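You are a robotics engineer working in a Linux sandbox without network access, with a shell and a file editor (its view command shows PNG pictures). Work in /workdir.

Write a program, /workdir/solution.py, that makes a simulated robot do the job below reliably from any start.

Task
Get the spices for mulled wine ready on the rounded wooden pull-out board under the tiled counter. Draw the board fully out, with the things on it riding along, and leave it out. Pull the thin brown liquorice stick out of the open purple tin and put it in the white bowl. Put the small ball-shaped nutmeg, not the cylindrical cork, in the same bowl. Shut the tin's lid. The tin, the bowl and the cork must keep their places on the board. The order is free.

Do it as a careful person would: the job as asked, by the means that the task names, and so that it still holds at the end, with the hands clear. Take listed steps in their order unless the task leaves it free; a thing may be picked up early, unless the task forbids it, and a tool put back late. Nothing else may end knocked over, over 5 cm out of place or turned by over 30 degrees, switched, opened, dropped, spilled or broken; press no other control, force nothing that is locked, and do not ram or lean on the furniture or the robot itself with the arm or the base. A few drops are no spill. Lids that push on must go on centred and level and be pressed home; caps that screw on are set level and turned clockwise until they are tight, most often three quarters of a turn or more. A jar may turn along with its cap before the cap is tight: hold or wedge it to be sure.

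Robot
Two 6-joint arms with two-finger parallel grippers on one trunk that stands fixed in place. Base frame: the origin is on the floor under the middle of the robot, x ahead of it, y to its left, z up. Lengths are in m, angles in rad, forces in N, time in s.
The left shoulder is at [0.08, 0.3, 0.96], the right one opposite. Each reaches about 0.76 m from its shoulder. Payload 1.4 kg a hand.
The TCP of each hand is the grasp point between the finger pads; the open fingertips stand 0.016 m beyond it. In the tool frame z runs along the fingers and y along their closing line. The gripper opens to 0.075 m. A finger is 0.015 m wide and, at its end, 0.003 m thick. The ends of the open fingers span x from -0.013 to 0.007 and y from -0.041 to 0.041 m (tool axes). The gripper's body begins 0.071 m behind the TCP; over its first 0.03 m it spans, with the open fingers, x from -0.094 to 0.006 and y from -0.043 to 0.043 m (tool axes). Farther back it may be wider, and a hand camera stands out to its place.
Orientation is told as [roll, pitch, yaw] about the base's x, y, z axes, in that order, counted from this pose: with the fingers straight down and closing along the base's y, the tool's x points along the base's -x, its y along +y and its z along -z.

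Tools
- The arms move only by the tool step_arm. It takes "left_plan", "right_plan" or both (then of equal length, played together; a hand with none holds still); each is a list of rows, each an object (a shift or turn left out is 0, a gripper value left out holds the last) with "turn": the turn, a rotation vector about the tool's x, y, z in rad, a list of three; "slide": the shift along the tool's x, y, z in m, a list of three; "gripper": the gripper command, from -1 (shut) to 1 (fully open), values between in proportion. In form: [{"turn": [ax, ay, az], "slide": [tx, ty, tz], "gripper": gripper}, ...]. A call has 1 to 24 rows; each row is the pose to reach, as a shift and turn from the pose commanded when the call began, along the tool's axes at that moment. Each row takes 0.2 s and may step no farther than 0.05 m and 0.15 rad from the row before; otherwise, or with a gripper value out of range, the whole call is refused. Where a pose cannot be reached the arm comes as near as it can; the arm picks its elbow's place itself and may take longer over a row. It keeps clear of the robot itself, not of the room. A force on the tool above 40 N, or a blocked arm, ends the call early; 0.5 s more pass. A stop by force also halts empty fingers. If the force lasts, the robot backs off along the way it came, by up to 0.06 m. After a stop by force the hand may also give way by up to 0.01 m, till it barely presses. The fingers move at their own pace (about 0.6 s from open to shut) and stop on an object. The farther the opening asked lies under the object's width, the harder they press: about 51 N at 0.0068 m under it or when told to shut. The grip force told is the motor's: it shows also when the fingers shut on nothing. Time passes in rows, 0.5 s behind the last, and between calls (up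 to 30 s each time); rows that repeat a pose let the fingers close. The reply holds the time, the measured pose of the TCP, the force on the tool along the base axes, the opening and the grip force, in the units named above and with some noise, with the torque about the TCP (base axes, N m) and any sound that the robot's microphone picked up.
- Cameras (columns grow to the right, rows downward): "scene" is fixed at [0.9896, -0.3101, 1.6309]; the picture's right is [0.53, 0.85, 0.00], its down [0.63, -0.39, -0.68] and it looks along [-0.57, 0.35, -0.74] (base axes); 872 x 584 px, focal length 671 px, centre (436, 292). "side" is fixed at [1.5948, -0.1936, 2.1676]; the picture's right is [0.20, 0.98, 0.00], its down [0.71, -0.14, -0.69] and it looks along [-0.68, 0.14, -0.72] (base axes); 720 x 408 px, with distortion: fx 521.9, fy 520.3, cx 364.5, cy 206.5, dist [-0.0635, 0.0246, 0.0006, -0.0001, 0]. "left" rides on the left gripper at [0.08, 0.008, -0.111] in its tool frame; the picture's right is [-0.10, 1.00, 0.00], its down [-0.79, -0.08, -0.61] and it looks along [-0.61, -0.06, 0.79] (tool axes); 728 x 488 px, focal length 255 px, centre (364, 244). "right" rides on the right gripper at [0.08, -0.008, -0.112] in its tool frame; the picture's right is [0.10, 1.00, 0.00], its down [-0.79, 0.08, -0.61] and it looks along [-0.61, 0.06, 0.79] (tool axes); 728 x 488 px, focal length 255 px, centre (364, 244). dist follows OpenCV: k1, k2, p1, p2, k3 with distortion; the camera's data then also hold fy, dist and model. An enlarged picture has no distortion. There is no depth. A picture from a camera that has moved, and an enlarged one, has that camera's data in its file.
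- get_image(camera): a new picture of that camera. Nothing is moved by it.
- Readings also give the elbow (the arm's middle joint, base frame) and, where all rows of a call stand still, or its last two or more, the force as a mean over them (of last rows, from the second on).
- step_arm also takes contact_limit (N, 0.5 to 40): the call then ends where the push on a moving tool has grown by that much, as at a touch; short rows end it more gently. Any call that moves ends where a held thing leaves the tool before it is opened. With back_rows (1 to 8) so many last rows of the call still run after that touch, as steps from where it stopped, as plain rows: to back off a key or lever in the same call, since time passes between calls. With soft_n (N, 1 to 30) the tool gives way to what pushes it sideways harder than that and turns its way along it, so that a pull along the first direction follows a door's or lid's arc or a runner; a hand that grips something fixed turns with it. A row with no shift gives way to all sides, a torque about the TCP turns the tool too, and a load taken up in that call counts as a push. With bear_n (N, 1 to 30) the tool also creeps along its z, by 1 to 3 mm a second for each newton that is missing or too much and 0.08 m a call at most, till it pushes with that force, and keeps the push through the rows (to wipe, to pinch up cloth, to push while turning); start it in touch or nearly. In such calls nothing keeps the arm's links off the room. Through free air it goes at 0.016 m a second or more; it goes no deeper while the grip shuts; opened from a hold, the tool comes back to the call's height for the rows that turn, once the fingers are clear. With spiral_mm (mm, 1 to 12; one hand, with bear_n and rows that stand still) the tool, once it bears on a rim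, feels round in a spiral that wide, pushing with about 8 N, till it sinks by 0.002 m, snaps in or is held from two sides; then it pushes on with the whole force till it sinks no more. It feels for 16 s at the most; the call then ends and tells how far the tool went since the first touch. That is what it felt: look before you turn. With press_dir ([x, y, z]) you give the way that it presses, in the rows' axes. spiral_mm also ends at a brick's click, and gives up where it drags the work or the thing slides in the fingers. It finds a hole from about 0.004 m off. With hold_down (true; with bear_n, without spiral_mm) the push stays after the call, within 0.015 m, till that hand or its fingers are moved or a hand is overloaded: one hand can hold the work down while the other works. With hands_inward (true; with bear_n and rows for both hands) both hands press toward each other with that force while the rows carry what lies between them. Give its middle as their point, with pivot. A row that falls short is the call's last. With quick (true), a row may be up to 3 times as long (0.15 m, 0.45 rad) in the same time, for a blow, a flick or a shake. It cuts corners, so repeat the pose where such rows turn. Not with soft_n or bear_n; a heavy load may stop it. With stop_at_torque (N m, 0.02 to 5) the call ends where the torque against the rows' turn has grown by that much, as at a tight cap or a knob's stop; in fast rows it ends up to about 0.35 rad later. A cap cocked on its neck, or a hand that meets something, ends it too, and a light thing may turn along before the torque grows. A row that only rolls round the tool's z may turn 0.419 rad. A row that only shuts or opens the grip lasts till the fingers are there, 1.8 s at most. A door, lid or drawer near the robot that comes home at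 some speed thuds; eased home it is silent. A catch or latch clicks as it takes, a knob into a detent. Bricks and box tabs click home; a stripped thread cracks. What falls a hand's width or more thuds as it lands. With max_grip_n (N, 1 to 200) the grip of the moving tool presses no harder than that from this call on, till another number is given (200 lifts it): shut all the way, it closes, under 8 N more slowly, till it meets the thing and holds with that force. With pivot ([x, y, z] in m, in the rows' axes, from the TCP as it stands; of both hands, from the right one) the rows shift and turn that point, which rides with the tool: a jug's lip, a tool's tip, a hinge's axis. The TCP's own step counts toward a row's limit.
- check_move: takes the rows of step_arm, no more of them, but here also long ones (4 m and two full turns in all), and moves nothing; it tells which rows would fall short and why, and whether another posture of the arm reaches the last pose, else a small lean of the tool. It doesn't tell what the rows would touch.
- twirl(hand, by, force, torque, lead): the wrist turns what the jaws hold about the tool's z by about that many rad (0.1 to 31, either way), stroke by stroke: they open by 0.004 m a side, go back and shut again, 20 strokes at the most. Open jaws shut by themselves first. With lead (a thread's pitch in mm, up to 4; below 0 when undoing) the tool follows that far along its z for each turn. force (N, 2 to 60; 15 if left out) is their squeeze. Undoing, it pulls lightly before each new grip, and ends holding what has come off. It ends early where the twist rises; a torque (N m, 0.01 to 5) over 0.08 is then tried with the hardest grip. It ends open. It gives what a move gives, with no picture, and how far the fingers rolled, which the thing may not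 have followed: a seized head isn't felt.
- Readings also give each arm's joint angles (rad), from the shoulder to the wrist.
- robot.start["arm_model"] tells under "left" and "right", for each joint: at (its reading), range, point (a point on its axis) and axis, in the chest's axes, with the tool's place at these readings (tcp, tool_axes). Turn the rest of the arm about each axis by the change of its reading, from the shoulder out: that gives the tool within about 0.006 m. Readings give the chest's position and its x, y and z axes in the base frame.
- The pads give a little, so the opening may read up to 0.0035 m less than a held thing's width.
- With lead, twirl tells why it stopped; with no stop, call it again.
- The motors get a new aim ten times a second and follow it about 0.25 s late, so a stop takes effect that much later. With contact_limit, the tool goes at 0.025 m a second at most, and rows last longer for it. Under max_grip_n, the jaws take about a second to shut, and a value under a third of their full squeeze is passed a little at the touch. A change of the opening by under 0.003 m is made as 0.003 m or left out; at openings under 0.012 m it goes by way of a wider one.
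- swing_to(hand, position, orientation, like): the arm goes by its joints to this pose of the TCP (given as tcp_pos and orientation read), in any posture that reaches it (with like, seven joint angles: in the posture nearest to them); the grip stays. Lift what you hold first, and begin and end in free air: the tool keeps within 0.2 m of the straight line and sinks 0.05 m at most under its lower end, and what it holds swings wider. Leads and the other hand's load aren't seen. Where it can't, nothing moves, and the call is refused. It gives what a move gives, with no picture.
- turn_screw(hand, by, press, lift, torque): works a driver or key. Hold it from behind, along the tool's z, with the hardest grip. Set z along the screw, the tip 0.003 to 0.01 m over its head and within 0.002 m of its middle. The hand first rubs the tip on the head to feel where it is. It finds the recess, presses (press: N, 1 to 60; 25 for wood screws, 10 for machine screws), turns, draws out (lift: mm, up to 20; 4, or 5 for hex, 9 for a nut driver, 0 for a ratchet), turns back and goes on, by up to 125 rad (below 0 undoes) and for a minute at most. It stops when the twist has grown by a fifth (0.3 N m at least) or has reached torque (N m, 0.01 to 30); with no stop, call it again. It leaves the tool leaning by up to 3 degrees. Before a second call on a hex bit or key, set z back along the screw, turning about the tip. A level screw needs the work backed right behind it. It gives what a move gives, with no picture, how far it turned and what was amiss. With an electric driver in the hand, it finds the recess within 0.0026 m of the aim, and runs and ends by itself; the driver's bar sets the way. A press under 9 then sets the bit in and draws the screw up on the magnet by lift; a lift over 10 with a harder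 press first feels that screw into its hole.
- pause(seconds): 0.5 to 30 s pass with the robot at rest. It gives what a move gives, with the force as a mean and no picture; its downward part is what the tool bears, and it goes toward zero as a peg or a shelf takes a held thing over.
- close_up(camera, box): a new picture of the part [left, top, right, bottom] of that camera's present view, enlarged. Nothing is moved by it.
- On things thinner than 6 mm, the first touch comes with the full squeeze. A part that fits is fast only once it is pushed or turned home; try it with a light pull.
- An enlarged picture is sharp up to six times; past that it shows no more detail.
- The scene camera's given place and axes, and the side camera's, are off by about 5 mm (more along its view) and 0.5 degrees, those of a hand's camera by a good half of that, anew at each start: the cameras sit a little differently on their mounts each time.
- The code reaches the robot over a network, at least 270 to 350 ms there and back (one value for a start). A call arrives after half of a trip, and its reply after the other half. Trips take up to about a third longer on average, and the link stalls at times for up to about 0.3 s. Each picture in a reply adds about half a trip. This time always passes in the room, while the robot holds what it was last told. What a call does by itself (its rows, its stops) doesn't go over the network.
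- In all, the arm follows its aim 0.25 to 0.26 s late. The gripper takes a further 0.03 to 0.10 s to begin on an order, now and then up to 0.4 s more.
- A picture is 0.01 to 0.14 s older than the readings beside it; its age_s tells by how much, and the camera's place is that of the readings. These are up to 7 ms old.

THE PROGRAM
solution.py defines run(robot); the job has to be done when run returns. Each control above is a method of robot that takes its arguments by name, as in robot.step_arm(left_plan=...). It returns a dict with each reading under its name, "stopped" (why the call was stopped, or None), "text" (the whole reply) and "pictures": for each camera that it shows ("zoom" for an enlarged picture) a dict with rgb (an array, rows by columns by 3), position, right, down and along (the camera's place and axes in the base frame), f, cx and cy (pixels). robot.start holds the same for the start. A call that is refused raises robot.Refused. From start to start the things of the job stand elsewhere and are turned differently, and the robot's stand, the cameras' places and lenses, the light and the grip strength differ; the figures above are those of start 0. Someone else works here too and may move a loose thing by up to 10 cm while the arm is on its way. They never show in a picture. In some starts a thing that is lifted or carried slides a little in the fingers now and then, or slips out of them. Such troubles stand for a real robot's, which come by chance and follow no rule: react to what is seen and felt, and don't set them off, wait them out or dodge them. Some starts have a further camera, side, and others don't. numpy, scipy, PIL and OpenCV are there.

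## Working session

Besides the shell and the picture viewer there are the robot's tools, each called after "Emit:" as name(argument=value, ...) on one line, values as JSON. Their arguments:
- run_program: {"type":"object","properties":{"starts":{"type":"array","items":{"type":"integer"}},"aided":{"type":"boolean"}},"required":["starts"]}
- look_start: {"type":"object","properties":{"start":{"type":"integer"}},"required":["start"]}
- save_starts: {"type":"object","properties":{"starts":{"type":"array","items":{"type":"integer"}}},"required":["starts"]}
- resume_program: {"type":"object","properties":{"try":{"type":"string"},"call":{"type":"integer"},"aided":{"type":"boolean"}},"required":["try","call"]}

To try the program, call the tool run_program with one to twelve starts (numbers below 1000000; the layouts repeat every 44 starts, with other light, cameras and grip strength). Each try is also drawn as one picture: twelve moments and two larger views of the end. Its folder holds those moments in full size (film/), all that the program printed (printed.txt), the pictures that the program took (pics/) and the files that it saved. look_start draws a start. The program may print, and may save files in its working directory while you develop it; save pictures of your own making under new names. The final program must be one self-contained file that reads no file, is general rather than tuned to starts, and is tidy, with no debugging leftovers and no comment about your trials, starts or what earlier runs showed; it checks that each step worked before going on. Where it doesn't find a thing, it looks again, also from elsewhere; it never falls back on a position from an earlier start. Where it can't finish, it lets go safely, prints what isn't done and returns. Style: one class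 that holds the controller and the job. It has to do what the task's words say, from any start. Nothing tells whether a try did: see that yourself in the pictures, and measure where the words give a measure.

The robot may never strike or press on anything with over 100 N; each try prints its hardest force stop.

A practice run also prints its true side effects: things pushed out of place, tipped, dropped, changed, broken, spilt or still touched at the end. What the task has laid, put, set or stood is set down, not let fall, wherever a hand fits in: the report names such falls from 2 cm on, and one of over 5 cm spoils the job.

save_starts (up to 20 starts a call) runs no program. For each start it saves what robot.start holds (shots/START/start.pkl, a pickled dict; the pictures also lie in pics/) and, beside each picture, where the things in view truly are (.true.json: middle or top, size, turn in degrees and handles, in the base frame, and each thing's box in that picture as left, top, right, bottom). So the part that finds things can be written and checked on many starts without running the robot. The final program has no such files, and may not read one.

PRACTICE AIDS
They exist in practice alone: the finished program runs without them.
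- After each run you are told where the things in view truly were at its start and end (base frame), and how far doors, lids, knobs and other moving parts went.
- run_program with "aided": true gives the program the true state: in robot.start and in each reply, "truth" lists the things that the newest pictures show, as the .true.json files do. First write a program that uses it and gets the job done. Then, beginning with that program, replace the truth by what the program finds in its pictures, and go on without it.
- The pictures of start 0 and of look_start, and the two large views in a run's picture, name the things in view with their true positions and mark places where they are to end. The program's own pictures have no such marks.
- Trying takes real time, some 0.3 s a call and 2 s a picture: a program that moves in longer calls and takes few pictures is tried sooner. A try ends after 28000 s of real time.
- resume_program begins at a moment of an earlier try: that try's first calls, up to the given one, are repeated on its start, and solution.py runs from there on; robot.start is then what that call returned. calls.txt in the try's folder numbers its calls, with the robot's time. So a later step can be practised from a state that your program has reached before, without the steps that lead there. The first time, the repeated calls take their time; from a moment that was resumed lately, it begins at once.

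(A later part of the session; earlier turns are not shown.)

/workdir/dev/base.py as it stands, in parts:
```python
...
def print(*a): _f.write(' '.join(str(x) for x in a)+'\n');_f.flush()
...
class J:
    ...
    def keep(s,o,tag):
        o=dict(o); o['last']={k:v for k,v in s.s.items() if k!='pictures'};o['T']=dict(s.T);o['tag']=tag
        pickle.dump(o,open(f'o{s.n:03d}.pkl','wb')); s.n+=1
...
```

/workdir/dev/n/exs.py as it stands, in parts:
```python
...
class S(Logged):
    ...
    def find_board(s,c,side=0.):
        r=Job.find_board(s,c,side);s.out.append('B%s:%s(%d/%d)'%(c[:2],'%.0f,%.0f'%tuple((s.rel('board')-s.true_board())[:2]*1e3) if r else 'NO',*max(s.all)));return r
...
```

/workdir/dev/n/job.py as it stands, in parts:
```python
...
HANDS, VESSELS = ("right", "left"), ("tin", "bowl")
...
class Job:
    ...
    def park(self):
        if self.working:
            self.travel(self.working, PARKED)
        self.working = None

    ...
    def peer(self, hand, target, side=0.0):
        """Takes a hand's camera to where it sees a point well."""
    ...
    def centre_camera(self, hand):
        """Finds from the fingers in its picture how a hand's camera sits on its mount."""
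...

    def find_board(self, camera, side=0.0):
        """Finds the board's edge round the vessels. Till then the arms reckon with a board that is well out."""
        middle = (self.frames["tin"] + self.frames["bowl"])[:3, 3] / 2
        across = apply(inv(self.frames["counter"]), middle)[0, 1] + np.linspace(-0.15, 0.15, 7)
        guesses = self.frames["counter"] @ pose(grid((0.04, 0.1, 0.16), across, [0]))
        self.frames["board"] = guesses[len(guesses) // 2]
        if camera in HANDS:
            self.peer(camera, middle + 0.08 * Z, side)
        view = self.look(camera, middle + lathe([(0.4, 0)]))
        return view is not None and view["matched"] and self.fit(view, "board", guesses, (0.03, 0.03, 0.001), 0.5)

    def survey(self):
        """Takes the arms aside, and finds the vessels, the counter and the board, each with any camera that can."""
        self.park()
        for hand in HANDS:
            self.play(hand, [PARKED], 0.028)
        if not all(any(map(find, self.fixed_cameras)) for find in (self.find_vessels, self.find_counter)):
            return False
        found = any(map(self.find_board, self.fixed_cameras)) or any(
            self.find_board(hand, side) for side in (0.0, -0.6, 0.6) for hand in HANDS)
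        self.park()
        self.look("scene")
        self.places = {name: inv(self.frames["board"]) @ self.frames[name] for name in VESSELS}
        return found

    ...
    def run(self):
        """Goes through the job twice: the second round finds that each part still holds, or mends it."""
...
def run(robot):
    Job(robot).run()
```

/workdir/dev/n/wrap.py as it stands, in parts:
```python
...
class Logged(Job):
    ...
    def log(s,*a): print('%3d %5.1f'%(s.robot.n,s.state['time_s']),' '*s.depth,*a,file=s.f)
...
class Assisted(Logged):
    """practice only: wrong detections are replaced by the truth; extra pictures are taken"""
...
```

Emit:
run_program(starts=[43,131,175,219,200,201,202,203,204,205,206,207], aided=true)

```text
start 43: the program ran to its end; ended at 32 s after 19 calls; force stops 0; side effects: none; picture: runs/056_start43/film.png
truly, at the start (base frame, m): pull-out board middle [0.799, 0.144, 0.786], slid to 0.05 (shut 0.0, open 0.2); liquorice root middle [0.528, 0.13, 0.809], turned -45.0 degrees; soup bowl middle [0.611, -0.075, 0.83], turned -44.0 degrees; nutmeg middle [0.479, 0.064, 0.809], turned -141.0 degrees; sweet tin lid middle [0.476, 0.079, 0.918], turned to 110.0 degrees (shut 0.0, open 110.0); sweet tin middle [0.531, 0.134, 0.832], turned 135.0 degrees; cork middle [0.722, -0.029, 0.821], turned -45.0 degrees
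truly, at the end (base frame, m): pull-out board middle [0.799, 0.144, 0.786], slid to 0.05 (shut 0.0, open 0.2); liquorice root middle [0.528, 0.13, 0.809], turned -45.0 degrees; soup bowl middle [0.611, -0.075, 0.83], turned -44.0 degrees; nutmeg middle [0.479, 0.064, 0.809], turned -141.0 degrees; sweet tin lid middle [0.476, 0.079, 0.918], turned to 110.0 degrees (shut 0.0, open 110.0); spark button middle [0.191, 0.806, 0.916], slid to -0.0 (shut 0.0, open 0.004); sweet tin middle [0.531, 0.134, 0.832], turned 135.0 degrees; small burner knob middle [0.259, 0.874, 0.917], turned to 0.0 degrees (shut 0.0, open 160.0)
truly, parts that move: pull-out board slides from 0 (shut) to 200 (open) mm: 50 at the start, 50 to 50 on the way, 50 at the end; sweet tin lid turns from 0 (shut) to 110 (open) degrees: 110 at the start, 110 to 110 on the way, 110 at the end; spark button slides from 0 (shut) to 4 (open) mm: -0 at the start, -0 to -0 on the way, -0 at the end; small burner knob turns from 0 (shut) to 160 (open) degrees: 0 at the start, 0 to 0 on the way, 0 at the end
True Vsc:19/4 Csc:27(104/123) Bsc:NO(22/78) Bsi:2,-2(80/85) | Csi:40(60/88) Bsi:1,-0(72/85) Bri:6,1(46/60) Vsi:20/2

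start 131: the program ran to its end; ended at 34 s after 19 calls; force stops 0; side effects: none; picture: runs/056_start131/film.png
truly, at the start (base frame, m): pull-out board middle [0.799, 0.144, 0.786], slid to 0.05 (shut 0.0, open 0.2); liquorice root middle [0.528, 0.13, 0.809], turned -45.0 degrees; soup bowl middle [0.611, -0.075, 0.83], turned -44.0 degrees; nutmeg middle [0.479, 0.064, 0.809], turned -141.0 degrees; sweet tin lid middle [0.476, 0.079, 0.918], turned to 110.0 degrees (shut 0.0, open 110.0); sweet tin middle [0.531, 0.134, 0.832], turned 135.0 degrees; cork middle [0.722, -0.029, 0.821], turned -45.0 degrees
truly, at the end (base frame, m): pull-out board middle [0.799, 0.144, 0.786], slid to 0.05 (shut 0.0, open 0.2); liquorice root middle [0.528, 0.13, 0.809], turned -45.0 degrees; soup bowl middle [0.611, -0.075, 0.83], turned -44.0 degrees; nutmeg middle [0.479, 0.064, 0.809], turned -141.0 degrees; sweet tin lid middle [0.476, 0.079, 0.918], turned to 110.0 degrees (shut 0.0, open 110.0); spark button middle [0.191, 0.806, 0.916], slid to -0.0 (shut 0.0, open 0.004); sweet tin middle [0.531, 0.134, 0.832], turned 135.0 degrees; small burner knob middle [0.259, 0.874, 0.917], turned to 0.0 degrees (shut 0.0, open 160.0)
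truly, parts that move: pull-out board slides from 0 (shut) to 200 (open) mm: 50 at the start, 50 to 50 on the way, 50 at the end; sweet tin lid turns from 0 (shut) to 110 (open) degrees: 110 at the start, 110 to 110 on the way, 110 at the end; spark button slides from 0 (shut) to 4 (open) mm: -0 at the start, -0 to -0 on the way, -0 at the end; small burner knob turns from 0 (shut) to 160 (open) degrees: 0 at the start, 0 to 0 on the way, 0 at the end
True Vsc:3/3 Csc:29(119/119) Bsc:NO(33/83) Bsi:-3,6(46/82) | Csi:27(82/94) Bsi:NO(28/107) Bri:7,-2(50/64) Vsi:3/2

start 175: the program ran to its end; ended at 31 s after 19 calls; force stops 0; side effects: none; picture: runs/056_start175/film.png
truly, at the start (base frame, m): pull-out board middle [0.799, 0.144, 0.786], slid to 0.05 (shut 0.0, open 0.2); liquorice root middle [0.528, 0.13, 0.809], turned -45.0 degrees; soup bowl middle [0.611, -0.075, 0.83], turned -44.0 degrees; nutmeg middle [0.479, 0.064, 0.809], turned -141.0 degrees; sweet tin lid middle [0.476, 0.079, 0.918], turned to 110.0 degrees (shut 0.0, open 110.0); sweet tin middle [0.531, 0.134, 0.832], turned 135.0 degrees; cork middle [0.722, -0.029, 0.821], turned -45.0 degrees
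truly, at the end (base frame, m): pull-out board middle [0.799, 0.144, 0.786], slid to 0.05 (shut 0.0, open 0.2); liquorice root middle [0.528, 0.13, 0.809], turned -45.0 degrees; soup bowl middle [0.611, -0.075, 0.83], turned -44.0 degrees; nutmeg middle [0.479, 0.064, 0.809], turned -141.0 degrees; sweet tin lid middle [0.476, 0.079, 0.918], turned to 110.0 degrees (shut 0.0, open 110.0); spark button middle [0.191, 0.806, 0.916], slid to -0.0 (shut 0.0, open 0.004); sweet tin middle [0.531, 0.134, 0.832], turned 135.0 degrees; small burner knob middle [0.259, 0.874, 0.917], turned to 0.0 degrees (shut 0.0, open 160.0)
truly, parts that move: pull-out board slides from 0 (shut) to 200 (open) mm: 50 at the start, 50 to 50 on the way, 50 at the end; sweet tin lid turns from 0 (shut) to 110 (open) degrees: 110 at the start, 110 to 110 on the way, 110 at the end; spark button slides from 0 (shut) to 4 (open) mm: -0 at the start, -0 to -0 on the way, -0 at the end; small burner knob turns from 0 (shut) to 160 (open) degrees: 0 at the start, 0 to 0 on the way, 0 at the end
True Vsc:18/4 Csc:32(88/100) Bsc:NO(20/81) Bsi:-2,3(38/69) | Csi:32(81/105) Bsi:-2,3(39/70) Bri:1,-8(48/65) Vsi:18/3

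start 219: the program ran to its end; ended at 29 s after 18 calls; force stops 0; side effects: none; picture: runs/056_start219/film.png
truly, at the start (base frame, m): pull-out board middle [0.799, 0.144, 0.786], slid to 0.05 (shut 0.0, open 0.2); liquorice root middle [0.528, 0.13, 0.809], turned -45.0 degrees; soup bowl middle [0.611, -0.075, 0.83], turned -44.0 degrees; nutmeg middle [0.479, 0.064, 0.809], turned -141.0 degrees; sweet tin lid middle [0.476, 0.079, 0.918], turned to 110.0 degrees (shut 0.0, open 110.0); sweet tin middle [0.531, 0.134, 0.832], turned 135.0 degrees; cork middle [0.722, -0.029, 0.821], turned -45.0 degrees
truly, at the end (base frame, m): pull-out board middle [0.799, 0.144, 0.786], slid to 0.05 (shut 0.0, open 0.2); liquorice root middle [0.528, 0.13, 0.809], turned -45.0 degrees; soup bowl middle [0.611, -0.075, 0.83], turned -44.0 degrees; nutmeg middle [0.479, 0.064, 0.809], turned -141.0 degrees; sweet tin lid middle [0.476, 0.079, 0.918], turned to 110.0 degrees (shut 0.0, open 110.0); sweet tin middle [0.531, 0.134, 0.832], turned 135.0 degrees; small burner knob middle [0.259, 0.874, 0.917], turned to 0.0 degrees (shut 0.0, open 160.0)
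truly, parts that move: pull-out board slides from 0 (shut) to 200 (open) mm: 50 at the start, 50 to 50 on the way, 50 at the end; sweet tin lid turns from 0 (shut) to 110 (open) degrees: 110 at the start, 110 to 110 on the way, 110 at the end; small burner knob turns from 0 (shut) to 160 (open) degrees: 0 at the start, 0 to 0 on the way, 0 at the end
True Vsc:10/3 Csc:48(109/116) Bsc:1,1(68/99) | Csi:41(76/81) Bsi:1,4(71/86) Bri:2,-3(48/61) Vsi:10/1

start 200: the program ran to its end; ended at 31 s after 19 calls; force stops 0; side effects: none; picture: runs/056_start200/film.png
truly, at the start (base frame, m): pull-out board middle [0.834, 0.179, 0.786], slid to 0.05 (shut 0.0, open 0.2); liquorice root middle [0.59, 0.139, 0.809], turned -45.0 degrees; soup bowl middle [0.658, -0.054, 0.83], turned 37.0 degrees; nutmeg middle [0.534, 0.082, 0.809], turned -97.0 degrees; sweet tin lid middle [0.538, 0.087, 0.918], turned to 110.0 degrees (shut 0.0, open 110.0); sweet tin middle [0.593, 0.142, 0.832], turned 135.0 degrees
truly, at the end (base frame, m): pull-out board middle [0.834, 0.179, 0.786], slid to 0.05 (shut 0.0, open 0.2); liquorice root middle [0.59, 0.139, 0.809], turned -45.0 degrees; soup bowl middle [0.658, -0.054, 0.83], turned 37.0 degrees; nutmeg middle [0.534, 0.082, 0.809], turned -97.0 degrees; sweet tin lid middle [0.538, 0.087, 0.918], turned to 110.0 degrees (shut 0.0, open 110.0); spark button middle [0.226, 0.841, 0.916], slid to -0.0 (shut 0.0, open 0.004)
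truly, parts that move: pull-out board slides from 0 (shut) to 200 (open) mm: 50 at the start, 50 to 50 on the way, 50 at the end; sweet tin lid turns from 0 (shut) to 110 (open) degrees: 110 at the start, 110 to 110 on the way, 110 at the end; spark button slides from 0 (shut) to 4 (open) mm: -0 at the start, -0 to -0 on the way, -0 at the end
True Vsc:5/1 Csc:38(116/121) Bsc:NO(38/88) Bsi:-3,0(56/92) | Csi:31(78/100) Bsi:-2,0(58/100) Bri:6,-1(54/66) Vsi:9/4

start 201: the program ran to its end; ended at 31 s after 18 calls; force stops 0; side effects: none; picture: runs/056_start201/film.png
truly, at the start (base frame, m): pull-out board middle [0.869, 0.215, 0.786], slid to 0.05 (shut 0.0, open 0.2); liquorice root middle [0.6, 0.199, 0.809], turned -45.0 degrees; soup bowl middle [0.659, 0.007, 0.83], turned -52.0 degrees; nutmeg middle [0.557, 0.113, 0.809], turned 119.0 degrees; sweet tin lid middle [0.548, 0.148, 0.918], turned to 110.0 degrees (shut 0.0, open 110.0); sweet tin middle [0.603, 0.203, 0.832], turned 135.0 degrees
truly, at the end (base frame, m): pull-out board middle [0.869, 0.215, 0.786], slid to 0.05 (shut 0.0, open 0.2); liquorice root middle [0.6, 0.199, 0.809], turned -45.0 degrees; soup bowl middle [0.659, 0.007, 0.83], turned -52.0 degrees; nutmeg middle [0.557, 0.113, 0.809], turned 119.0 degrees; sweet tin lid middle [0.548, 0.148, 0.918], turned to 110.0 degrees (shut 0.0, open 110.0); sweet tin middle [0.603, 0.203, 0.832], turned 135.0 degrees
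truly, parts that move: pull-out board slides from 0 (shut) to 200 (open) mm: 50 at the start, 50 to 50 on the way, 50 at the end; sweet tin lid turns from 0 (shut) to 110 (open) degrees: 110 at the start, 110 to 110 on the way, 110 at the end
True Vsc:11/4 Csc:45(105/112) Bsc:5,5(77/101) | Csi:29(79/79) Bsi:4,5(52/82) Bri:9,2(48/69) Vsi:11/1

start 202: the program ran to its end; ended at 31 s after 18 calls; force stops 0; side effects: none; picture: runs/056_start202/film.png
truly, at the start (base frame, m): pull-out board middle [0.869, 0.215, 0.786], slid to 0.05 (shut 0.0, open 0.2); liquorice root middle [0.681, 0.118, 0.809], turned -45.0 degrees; soup bowl middle [0.72, -0.041, 0.83], turned -45.0 degrees; nutmeg middle [0.591, 0.064, 0.809], turned -132.0 degrees; sweet tin lid middle [0.63, 0.067, 0.918], turned to 110.0 degrees (shut 0.0, open 110.0); sweet tin middle [0.684, 0.122, 0.832], turned 135.0 degrees
truly, at the end (base frame, m): pull-out board middle [0.869, 0.215, 0.786], slid to 0.05 (shut 0.0, open 0.2); liquorice root middle [0.681, 0.118, 0.809], turned -45.0 degrees; soup bowl middle [0.72, -0.041, 0.83], turned -45.0 degrees; nutmeg middle [0.591, 0.064, 0.809], turned -132.0 degrees; sweet tin lid middle [0.63, 0.067, 0.918], turned to 110.0 degrees (shut 0.0, open 110.0); spark button middle [0.262, 0.877, 0.916], slid to -0.0 (shut 0.0, open 0.004)
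truly, parts that move: pull-out board slides from 0 (shut) to 200 (open) mm: 50 at the start, 50 to 50 on the way, 50 at the end; sweet tin lid turns from 0 (shut) to 110 (open) degrees: 110 at the start, 110 to 110 on the way, 110 at the end; spark button slides from 0 (shut) to 4 (open) mm: -0 at the start, -0 to -0 on the way, -0 at the end
True Vsc:9/2 Csc:26(102/123) Bsc:1,-4(52/93) | Csi:32(78/78) Bsi:3,-1(49/92) Bri:8,-1(46/75) Vsi:10/4

start 203: the program ran to its end; ended at 34 s after 19 calls; force stops 0; side effects: none; picture: runs/056_start203/film.png
truly, at the start (base frame, m): pull-out board middle [0.869, 0.144, 0.786], slid to 0.05 (shut 0.0, open 0.2); liquorice root middle [0.712, 0.016, 0.809], turned -45.0 degrees; soup bowl middle [0.751, -0.143, 0.83], turned -45.0 degrees; nutmeg middle [0.583, 0.019, 0.809], turned 109.0 degrees; sweet tin lid middle [0.661, -0.035, 0.918], turned to 110.0 degrees (shut 0.0, open 110.0); sweet tin middle [0.716, 0.02, 0.832], turned 135.0 degrees
truly, at the end (base frame, m): pull-out board middle [0.869, 0.144, 0.786], slid to 0.05 (shut 0.0, open 0.2); liquorice root middle [0.712, 0.016, 0.809], turned -45.0 degrees; soup bowl middle [0.751, -0.143, 0.83], turned -45.0 degrees; nutmeg middle [0.583, 0.019, 0.809], turned 109.0 degrees; sweet tin lid middle [0.661, -0.035, 0.918], turned to 110.0 degrees (shut 0.0, open 110.0)
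truly, parts that move: pull-out board slides from 0 (shut) to 200 (open) mm: 50 at the start, 50 to 50 on the way, 50 at the end; sweet tin lid turns from 0 (shut) to 110 (open) degrees: 110 at the start, 110 to 110 on the way, 110 at the end
True Vsc:14/4 Csc:63(109/124) Bsc:-4,-3(125/176) | Csi:35(77/85) Bsi:-2,-1(77/82) Bri:NO(6/60) Vsi:13/2

start 204: the program ran to its end; ended at 32 s after 18 calls; force stops 0; side effects: none; picture: runs/056_start204/film.png
truly, at the start (base frame, m): pull-out board middle [0.799, 0.215, 0.786], slid to 0.05 (shut 0.0, open 0.2); liquorice root middle [0.54, 0.188, 0.809], turned -45.0 degrees; soup bowl middle [0.579, 0.029, 0.83], turned -45.0 degrees; nutmeg middle [0.485, 0.136, 0.809], turned 132.0 degrees; sweet tin lid middle [0.489, 0.137, 0.918], turned to 110.0 degrees (shut 0.0, open 110.0); sweet tin middle [0.544, 0.192, 0.832], turned 135.0 degrees; cork middle [0.735, 0.029, 0.821], turned -45.0 degrees
truly, at the end (base frame, m): pull-out board middle [0.799, 0.215, 0.786], slid to 0.05 (shut 0.0, open 0.2); liquorice root middle [0.54, 0.188, 0.809], turned -45.0 degrees; soup bowl middle [0.579, 0.029, 0.83], turned -45.0 degrees; nutmeg middle [0.485, 0.136, 0.809], turned 132.0 degrees; sweet tin lid middle [0.489, 0.137, 0.918], turned to 110.0 degrees (shut 0.0, open 110.0); sweet tin middle [0.544, 0.192, 0.832], turned 135.0 degrees
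truly, parts that move: pull-out board slides from 0 (shut) to 200 (open) mm: 50 at the start, 50 to 50 on the way, 50 at the end; sweet tin lid turns from 0 (shut) to 110 (open) degrees: 110 at the start, 110 to 110 on the way, 110 at the end
True Vsc:12/3 Csc:30(92/112) Bsc:-1,4(61/97) | Csi:29(61/65) Bsi:1,-1(43/77) Bri:5,-2(34/68) Vsi:12/4

start 205: the program ran to its end; ended at 30 s after 18 calls; force stops 0; side effects: none; picture: runs/056_start205/film.png
truly, at the start (base frame, m): pull-out board middle [0.834, 0.179, 0.786], slid to 0.05 (shut 0.0, open 0.2); liquorice root middle [0.677, 0.052, 0.809], turned -45.0 degrees; soup bowl middle [0.716, -0.107, 0.83], turned -45.0 degrees; nutmeg middle [0.502, 0.068, 0.809], turned 62.0 degrees; sweet tin lid middle [0.625, 0.0, 0.918], turned to 110.0 degrees (shut 0.0, open 110.0); sweet tin middle [0.68, 0.055, 0.832], turned 135.0 degrees
truly, at the end (base frame, m): pull-out board middle [0.834, 0.179, 0.786], slid to 0.05 (shut 0.0, open 0.2); liquorice root middle [0.677, 0.052, 0.809], turned -45.0 degrees; soup bowl middle [0.716, -0.107, 0.83], turned -45.0 degrees; nutmeg middle [0.502, 0.068, 0.809], turned 62.0 degrees; sweet tin lid middle [0.625, 0.0, 0.918], turned to 110.0 degrees (shut 0.0, open 110.0); spark button middle [0.226, 0.841, 0.916], slid to -0.0 (shut 0.0, open 0.004)
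truly, parts that move: pull-out board slides from 0 (shut) to 200 (open) mm: 50 at the start, 50 to 50 on the way, 50 at the end; sweet tin lid turns from 0 (shut) to 110 (open) degrees: 110 at the start, 110 to 110 on the way, 110 at the end; spark button slides from 0 (shut) to 4 (open) mm: -0 at the start, -0 to -0 on the way, -0 at the end
True Vsc:6/1 Csc:40(107/114) Bsc:1,2(62/109) | Csi:16(92/102) Bsi:-3,3(71/111) Bri:NO(22/60) Vsi:9/6

start 206: the program ran to its end; ended at 32 s after 19 calls; force stops 0; side effects: none; picture: runs/056_start206/film.png
truly, at the start (base frame, m): pull-out board middle [0.869, 0.215, 0.786], slid to 0.05 (shut 0.0, open 0.2); liquorice root middle [0.599, 0.2, 0.809], turned -45.0 degrees; soup bowl middle [0.669, 0.014, 0.83], turned -55.0 degrees; nutmeg middle [0.57, 0.089, 0.809], turned 72.0 degrees; sweet tin lid middle [0.548, 0.149, 0.918], turned to 110.0 degrees (shut 0.0, open 110.0); sweet tin middle [0.602, 0.204, 0.832], turned 135.0 degrees
truly, at the end (base frame, m): pull-out board middle [0.869, 0.215, 0.786], slid to 0.05 (shut 0.0, open 0.2); liquorice root middle [0.599, 0.2, 0.809], turned -45.0 degrees; soup bowl middle [0.669, 0.014, 0.83], turned -55.0 degrees; nutmeg middle [0.57, 0.089, 0.809], turned 72.0 degrees; sweet tin lid middle [0.548, 0.149, 0.918], turned to 110.0 degrees (shut 0.0, open 110.0); sweet tin middle [0.602, 0.204, 0.832], turned 135.0 degrees; spark button middle [0.262, 0.877, 0.916], slid to -0.0 (shut 0.0, open 0.004)
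truly, parts that move: pull-out board slides from 0 (shut) to 200 (open) mm: 50 at the start, 50 to 50 on the way, 50 at the end; sweet tin lid turns from 0 (shut) to 110 (open) degrees: 110 at the start, 110 to 110 on the way, 110 at the end; spark button slides from 0 (shut) to 4 (open) mm: -0 at the start, -0 to -0 on the way, -0 at the end
True Vsc:10/2 Csc:30(138/140) Bsc:-2,6(62/94) | Csi:64(90/103) Bsi:-2,3(78/112) Bri:5,-3(60/72) Vsi:12/2

start 207: the program ran to its end; ended at 31 s after 18 calls; force stops 0; side effects: none; picture: runs/056_start207/film.png
truly, at the start (base frame, m): pull-out board middle [0.905, 0.179, 0.786], slid to 0.05 (shut 0.0, open 0.2); liquorice root middle [0.741, 0.058, 0.809], turned -45.0 degrees; soup bowl middle [0.78, -0.101, 0.83], turned -45.0 degrees; nutmeg middle [0.564, 0.101, 0.809], turned -149.0 degrees; sweet tin lid middle [0.69, 0.007, 0.918], turned to 110.0 degrees (shut 0.0, open 110.0); sweet tin middle [0.745, 0.062, 0.832], turned 135.0 degrees
truly, at the end (base frame, m): pull-out board middle [0.905, 0.179, 0.786], slid to 0.05 (shut 0.0, open 0.2); liquorice root middle [0.741, 0.058, 0.809], turned -45.0 degrees; soup bowl middle [0.78, -0.101, 0.83], turned -45.0 degrees; nutmeg middle [0.564, 0.101, 0.809], turned -149.0 degrees; sweet tin lid middle [0.69, 0.007, 0.918], turned to 110.0 degrees (shut 0.0, open 110.0)
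truly, parts that move: pull-out board slides from 0 (shut) to 200 (open) mm: 50 at the start, 50 to 50 on the way, 50 at the end; sweet tin lid turns from 0 (shut) to 110 (open) degrees: 110 at the start, 110 to 110 on the way, 110 at the end
True Vsc:5/2 Csc:44(112/118) Bsc:-1,3(109/116) | Csi:34(68/82) Bsi:3,-2(42/82) Bri:3,-1(41/60) Vsi:7/2
```

```bash
cd /workdir/dev/n; cat >> exs.py <<'E'

def run2(robot):
    j=S(robot);j.out=[]
    for h in HANDS:j.centre_camera(h)
    ok=j.survey();keep=dict(j.frames);peer=j.peer
    for name,off in (('A',0*X),('B',0.1*keep['tin'][:3,0]-0.03*Z)):
        j.out.append('| '+name);j.peer=lambda h,t,s:peer(h,t+off,s)
        for h in HANDS:
            for side in (0.,-.6,.6):
                j.frames=dict(keep)
                try:j.find_board(h,side)
                except RuntimeError as e:j.out.append(str(e))
    j.frames=dict(keep);j.park()
    builtins.print(ok,*j.out)
E
cat > /workdir/solution.py <<'E'
import sys; sys.path.insert(0, '/workdir/dev/n')
from exs import run2 as run
E
```

```text
(no output)
```

Emit:
run_program(starts=[203,205,18,7,43,42], aided=true)

```text
start 203: the program ran to its end; ended at 124 s after 59 calls; force stops 0; side effects: none; picture: runs/057_start203/film.png
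truly, at the start (base frame, m): pull-out board middle [0.869, 0.144, 0.786], slid to 0.05 (shut 0.0, open 0.2); liquorice root middle [0.712, 0.016, 0.809], turned -45.0 degrees; soup bowl middle [0.751, -0.143, 0.83], turned -45.0 degrees; nutmeg middle [0.583, 0.019, 0.809], turned 109.0 degrees; sweet tin lid middle [0.661, -0.035, 0.918], turned to 110.0 degrees (shut 0.0, open 110.0); sweet tin middle [0.716, 0.02, 0.832], turned 135.0 degrees
truly, at the end (base frame, m): pull-out board middle [0.869, 0.144, 0.786], slid to 0.05 (shut 0.0, open 0.2); liquorice root middle [0.712, 0.016, 0.809], turned -45.0 degrees; soup bowl middle [0.751, -0.143, 0.83], turned -45.0 degrees; nutmeg middle [0.583, 0.019, 0.809], turned 109.0 degrees; sweet tin lid middle [0.661, -0.035, 0.918], turned to 110.0 degrees (shut 0.0, open 110.0)
truly, parts that move: pull-out board slides from 0 (shut) to 200 (open) mm: 50 at the start, 50 to 50 on the way, 50 at the end; sweet tin lid turns from 0 (shut) to 110 (open) degrees: 110 at the start, 110 to 110 on the way, 110 at the end; spark button slides from 0 (shut) to 4 (open) mm: -0 at the start, -0 to -0 on the way, -0 at the end
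True Vsc:14/4 Csc:33(113/135) Bsc:-4,-4(125/178) | A Bri:NO(4/60) Bri:NO(7/60) Bri:NO(18/60) Ble:-1,10(33/60) Ble:-4,1(40/60) Ble:NO(8/60) | B Bri:-3,7(49/60) Bri:-0,0(32/60) Bri:-3,4(69/127) Ble:NO(28/60) Ble:NO(30/60) Ble:1,-0(31/60)

start 205: the program ran to its end; ended at 120 s after 59 calls; force stops 0; side effects: none; picture: runs/057_start205/film.png
truly, at the start (base frame, m): pull-out board middle [0.834, 0.179, 0.786], slid to 0.05 (shut 0.0, open 0.2); liquorice root middle [0.677, 0.052, 0.809], turned -45.0 degrees; soup bowl middle [0.716, -0.107, 0.83], turned -45.0 degrees; nutmeg middle [0.502, 0.068, 0.809], turned 62.0 degrees; sweet tin lid middle [0.625, 0.0, 0.918], turned to 110.0 degrees (shut 0.0, open 110.0); sweet tin middle [0.68, 0.055, 0.832], turned 135.0 degrees
truly, at the end (base frame, m): pull-out board middle [0.834, 0.179, 0.786], slid to 0.05 (shut 0.0, open 0.2); liquorice root middle [0.677, 0.052, 0.809], turned -45.0 degrees; soup bowl middle [0.716, -0.107, 0.83], turned -45.0 degrees; nutmeg middle [0.502, 0.068, 0.809], turned 62.0 degrees; sweet tin lid middle [0.625, 0.0, 0.918], turned to 110.0 degrees (shut 0.0, open 110.0); spark button middle [0.226, 0.841, 0.916], slid to -0.0 (shut 0.0, open 0.004)
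truly, parts that move: pull-out board slides from 0 (shut) to 200 (open) mm: 50 at the start, 50 to 50 on the way, 50 at the end; sweet tin lid turns from 0 (shut) to 110 (open) degrees: 110 at the start, 110 to 110 on the way, 110 at the end; spark button slides from 0 (shut) to 4 (open) mm: -0 at the start, -0 to -0 on the way, -0 at the end
True Vsc:6/1 Csc:40(102/109) Bsc:1,2(62/109) | A Bri:NO(21/60) Bri:NO(13/60) Bri:NO(15/64) Ble:-1,-1(31/60) Ble:-8,-14(34/60) Ble:NO(17/60) | B Bri:6,-1(40/60) Bri:NO(25/60) Bri:-2,6(77/148) Ble:1,-5(35/60) Ble:1,-2(33/60) Ble:1,-2(37/60)

start 18: the program ran to its end; ended at 123 s after 59 calls; force stops 0; side effects: none; picture: runs/057_start18/film.png
truly, at the start (base frame, m): pull-out board middle [0.905, 0.038, 0.786], slid to 0.05 (shut 0.0, open 0.2); liquorice root middle [0.712, 0.005, 0.809], turned -45.0 degrees; soup bowl middle [0.771, -0.221, 0.83], turned 158.0 degrees; nutmeg middle [0.642, -0.038, 0.809], turned -29.0 degrees; sweet tin lid middle [0.661, -0.046, 0.918], turned to 110.0 degrees (shut 0.0, open 110.0); spark button middle [0.297, 0.7, 0.916], slid to -0.0 (shut 0.0, open 0.004); sweet tin middle [0.716, 0.008, 0.832], turned 135.0 degrees; fridge door middle [0.339, 0.474, 0.481], turned to 0.0 degrees (shut 0.0, open 100.0)
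truly, at the end (base frame, m): pull-out board middle [0.905, 0.038, 0.786], slid to 0.05 (shut 0.0, open 0.2); liquorice root middle [0.712, 0.005, 0.809], turned -45.0 degrees; soup bowl middle [0.771, -0.221, 0.83], turned 158.0 degrees; nutmeg middle [0.642, -0.038, 0.809], turned -29.0 degrees; sweet tin lid middle [0.661, -0.046, 0.918], turned to 110.0 degrees (shut 0.0, open 110.0); spark button middle [0.297, 0.7, 0.916], slid to -0.0 (shut 0.0, open 0.004); small burner knob middle [0.365, 0.768, 0.917], turned to 0.0 degrees (shut 0.0, open 160.0); big burner knob middle [0.414, 0.817, 0.917], turned to 0.0 degrees (shut 0.0, open 160.0)
truly, parts that move: pull-out board slides from 0 (shut) to 200 (open) mm: 50 at the start, 50 to 50 on the way, 50 at the end; sweet tin lid turns from 0 (shut) to 110 (open) degrees: 110 at the start, 110 to 110 on the way, 110 at the end; spark button slides from 0 (shut) to 4 (open) mm: -0 at the start, -0 to -0 on the way, -0 at the end; fridge door turns from 0 (shut) to 100 (open) degrees: 0 at the start, 0 to 0 on the way, 0 at the end; small burner knob turns from 0 (shut) to 160 (open) degrees: 0 at the start, 0 to 0 on the way, 0 at the end; big burner knob turns from 0 (shut) to 160 (open) degrees: 0 at the start, 0 to 0 on the way, 0 at the end
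True Vsc:16/5 Csc:28(79/104) Bsc:-3,-5(105/130) | A Bri:-6,-2(40/60) Bri:NO(9/60) Bri:NO(13/60) Ble:NO(28/60) Ble:-10,-22(38/60) Ble:NO(13/60) | B Bri:-2,-5(47/60) Bri:NO(30/60) Bri:NO(42/90) Ble:NO(16/64) Ble:NO(17/77) Ble:NO(17/60)

start 7: the program ran to its end; ended at 110 s after 56 calls; force stops 0; side effects: none; picture: runs/057_start7/film.png
truly, at the start (base frame, m): pull-out board middle [0.905, 0.179, 0.786], slid to 0.05 (shut 0.0, open 0.2); liquorice root middle [0.625, 0.174, 0.809], turned -45.0 degrees; soup bowl middle [0.732, -0.069, 0.83], turned 46.0 degrees; nutmeg middle [0.556, 0.094, 0.809], turned 109.0 degrees; sweet tin lid middle [0.574, 0.123, 0.918], turned to 110.0 degrees (shut 0.0, open 110.0); sweet tin middle [0.629, 0.177, 0.832], turned 135.0 degrees
truly, at the end (base frame, m): pull-out board middle [0.905, 0.179, 0.786], slid to 0.05 (shut 0.0, open 0.2); liquorice root middle [0.625, 0.174, 0.809], turned -45.0 degrees; soup bowl middle [0.732, -0.069, 0.83], turned 46.0 degrees; nutmeg middle [0.556, 0.094, 0.809], turned 109.0 degrees; sweet tin lid middle [0.574, 0.123, 0.918], turned to 110.0 degrees (shut 0.0, open 110.0); spark button middle [0.297, 0.841, 0.916], slid to -0.0 (shut 0.0, open 0.004)
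truly, parts that move: pull-out board slides from 0 (shut) to 200 (open) mm: 50 at the start, 50 to 50 on the way, 50 at the end; sweet tin lid turns from 0 (shut) to 110 (open) degrees: 110 at the start, 110 to 110 on the way, 110 at the end; spark button slides from 0 (shut) to 4 (open) mm: -0 at the start, -0 to -0 on the way, -0 at the end
True Vsc:10/1 Csc:27(124/126) Bsc:0,8(48/103) | A Bri:4,-3(47/67) Bri:6,-3(32/60) Bri:NO(14/60) Ble:1,-12(39/67) Ble:-3,-16(41/60) Ble:6,-6(32/60) | B Bri:-4,-1(83/127) Bri:-1,5(48/60) Bri:-37,-5(53/76) Ble:1,4(39/60) Ble:1,5(39/60) Ble:1,8(56/60)

start 43: the program ran to its end; ended at 113 s after 55 calls; force stops 0; side effects: none; picture: runs/057_start43/film.png
truly, at the start (base frame, m): pull-out board middle [0.799, 0.144, 0.786], slid to 0.05 (shut 0.0, open 0.2); liquorice root middle [0.528, 0.13, 0.809], turned -45.0 degrees; soup bowl middle [0.611, -0.075, 0.83], turned -44.0 degrees; nutmeg middle [0.479, 0.064, 0.809], turned -141.0 degrees; sweet tin lid middle [0.476, 0.079, 0.918], turned to 110.0 degrees (shut 0.0, open 110.0); sweet tin middle [0.531, 0.134, 0.832], turned 135.0 degrees; cork middle [0.722, -0.029, 0.821], turned -45.0 degrees
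truly, at the end (base frame, m): pull-out board middle [0.799, 0.144, 0.786], slid to 0.05 (shut 0.0, open 0.2); liquorice root middle [0.528, 0.13, 0.809], turned -45.0 degrees; soup bowl middle [0.611, -0.075, 0.83], turned -44.0 degrees; nutmeg middle [0.479, 0.064, 0.809], turned -141.0 degrees; sweet tin lid middle [0.476, 0.079, 0.918], turned to 110.0 degrees (shut 0.0, open 110.0); spark button middle [0.191, 0.806, 0.916], slid to -0.0 (shut 0.0, open 0.004); sweet tin middle [0.531, 0.134, 0.832], turned 135.0 degrees; small burner knob middle [0.259, 0.874, 0.917], turned to 0.0 degrees (shut 0.0, open 160.0)
truly, parts that move: pull-out board slides from 0 (shut) to 200 (open) mm: 50 at the start, 50 to 50 on the way, 50 at the end; sweet tin lid turns from 0 (shut) to 110 (open) degrees: 110 at the start, 110 to 110 on the way, 110 at the end; spark button slides from 0 (shut) to 4 (open) mm: -0 at the start, -0 to -0 on the way, -0 at the end; small burner knob turns from 0 (shut) to 160 (open) degrees: 0 at the start, 0 to 0 on the way, 0 at the end
True Vsc:19/4 Csc:27(101/122) Bsc:NO(21/78) Bsi:2,-3(79/85) | A Bri:7,2(51/61) Bri:4,-0(47/61) Bri:NO(32/77) Ble:-5,0(36/60) Ble:NO(3/60) Ble:2,1(61/68) | B Bri:0,-1(77/158) Bri:-3,-4(53/80) Bri:NO(40/150) Ble:0,1(50/62) Ble:NO(15/60) Ble:-0,2(59/68)

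start 42: the program ran to its end; ended at 109 s after 54 calls; force stops 0; side effects: none; picture: runs/057_start42/film.png
truly, at the start (base frame, m): pull-out board middle [0.693, 0.179, 0.786], slid to 0.05 (shut 0.0, open 0.2); liquorice root middle [0.512, 0.158, 0.809], turned -45.0 degrees; soup bowl middle [0.564, -0.057, 0.83], turned -135.0 degrees; nutmeg middle [0.436, 0.06, 0.809], turned 31.0 degrees; sweet tin lid middle [0.461, 0.107, 0.918], turned to 110.0 degrees (shut 0.0, open 110.0); sweet tin middle [0.515, 0.162, 0.832], turned 135.0 degrees; cork middle [0.706, -0.001, 0.821], turned -45.0 degrees
truly, at the end (base frame, m): pull-out board middle [0.693, 0.179, 0.786], slid to 0.05 (shut 0.0, open 0.2); liquorice root middle [0.512, 0.158, 0.809], turned -45.0 degrees; soup bowl middle [0.564, -0.057, 0.83], turned -135.0 degrees; nutmeg middle [0.436, 0.06, 0.809], turned 31.0 degrees; sweet tin lid middle [0.461, 0.107, 0.918], turned to 110.0 degrees (shut 0.0, open 110.0); sweet tin middle [0.515, 0.162, 0.832], turned 135.0 degrees
truly, parts that move: pull-out board slides from 0 (shut) to 200 (open) mm: 50 at the start, 50 to 50 on the way, 50 at the end; sweet tin lid turns from 0 (shut) to 110 (open) degrees: 110 at the start, 110 to 110 on the way, 110 at the end
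True Vsc:13/2 Csc:31(130/130) Bsc:3,-0(106/118) | A Bri:4,-2(40/80) Bri:6,-3(49/60) Bri:NO(22/80) Ble:3,-17(48/76) Ble:-2,-7(51/75) Ble:8,-6(55/69) | B Bri:6,-1(51/100) Bri:5,-1(49/60) Bri:8,9(43/135) Ble:-0,-1(57/68) Ble:-2,-4(61/68) Ble:4,-4(50/60)
```

```bash
cd /workdir/dev/n; python3 - <<'E'
s=open('job.py').read()
def rep(a,b):
    global s
    assert s.count(a)==1,a
    s=s.replace(a,b)
rep('''            self.peer(camera, middle + 0.08 * Z, side)
''','''            self.peer(camera, middle + self.frames["tin"][:3, :3] @ [0.1, 0, 0.05], side)
''')
rep('''        found = any(map(self.find_board, self.fixed_cameras)) or any(
            self.find_board(hand, side) for side in (0.0, -0.6, 0.6) for hand in HANDS)
''','''        viewpoints = *product(self.fixed_cameras, [0.0]), *product(HANDS, (0.0, -0.6))
        found = any(self.find_board(camera, side) for camera, side in viewpoints)
''')
rep('def find_board(self, camera, side=0.0):','def find_board(self, camera, side):')
open('job.py','w').write(s)
E
cp job.py job_v12.py; cat >> wrap.py <<'E'

def run_mixed(robot):
    """practice only: about half of the tries do without the side camera"""
    j=Assisted(robot);t=time.process_time()
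    if int(abs(sum(robot.start['left_force']+robot.start['right_force']))*10+.5)%2:j.fixed_cameras=['scene']
    builtins.print('cameras',*j.fixed_cameras)
    try:j.run()
    except Exception:
        j.log(traceback.format_exc());raise
    j.log('cpu %.0f'%(time.process_time()-t))
E
cat > /workdir/solution.py <<'E'
import sys; sys.path.insert(0, '/workdir/dev/n')
from wrap import run_mixed as run
E
```

```text
(no output)
```

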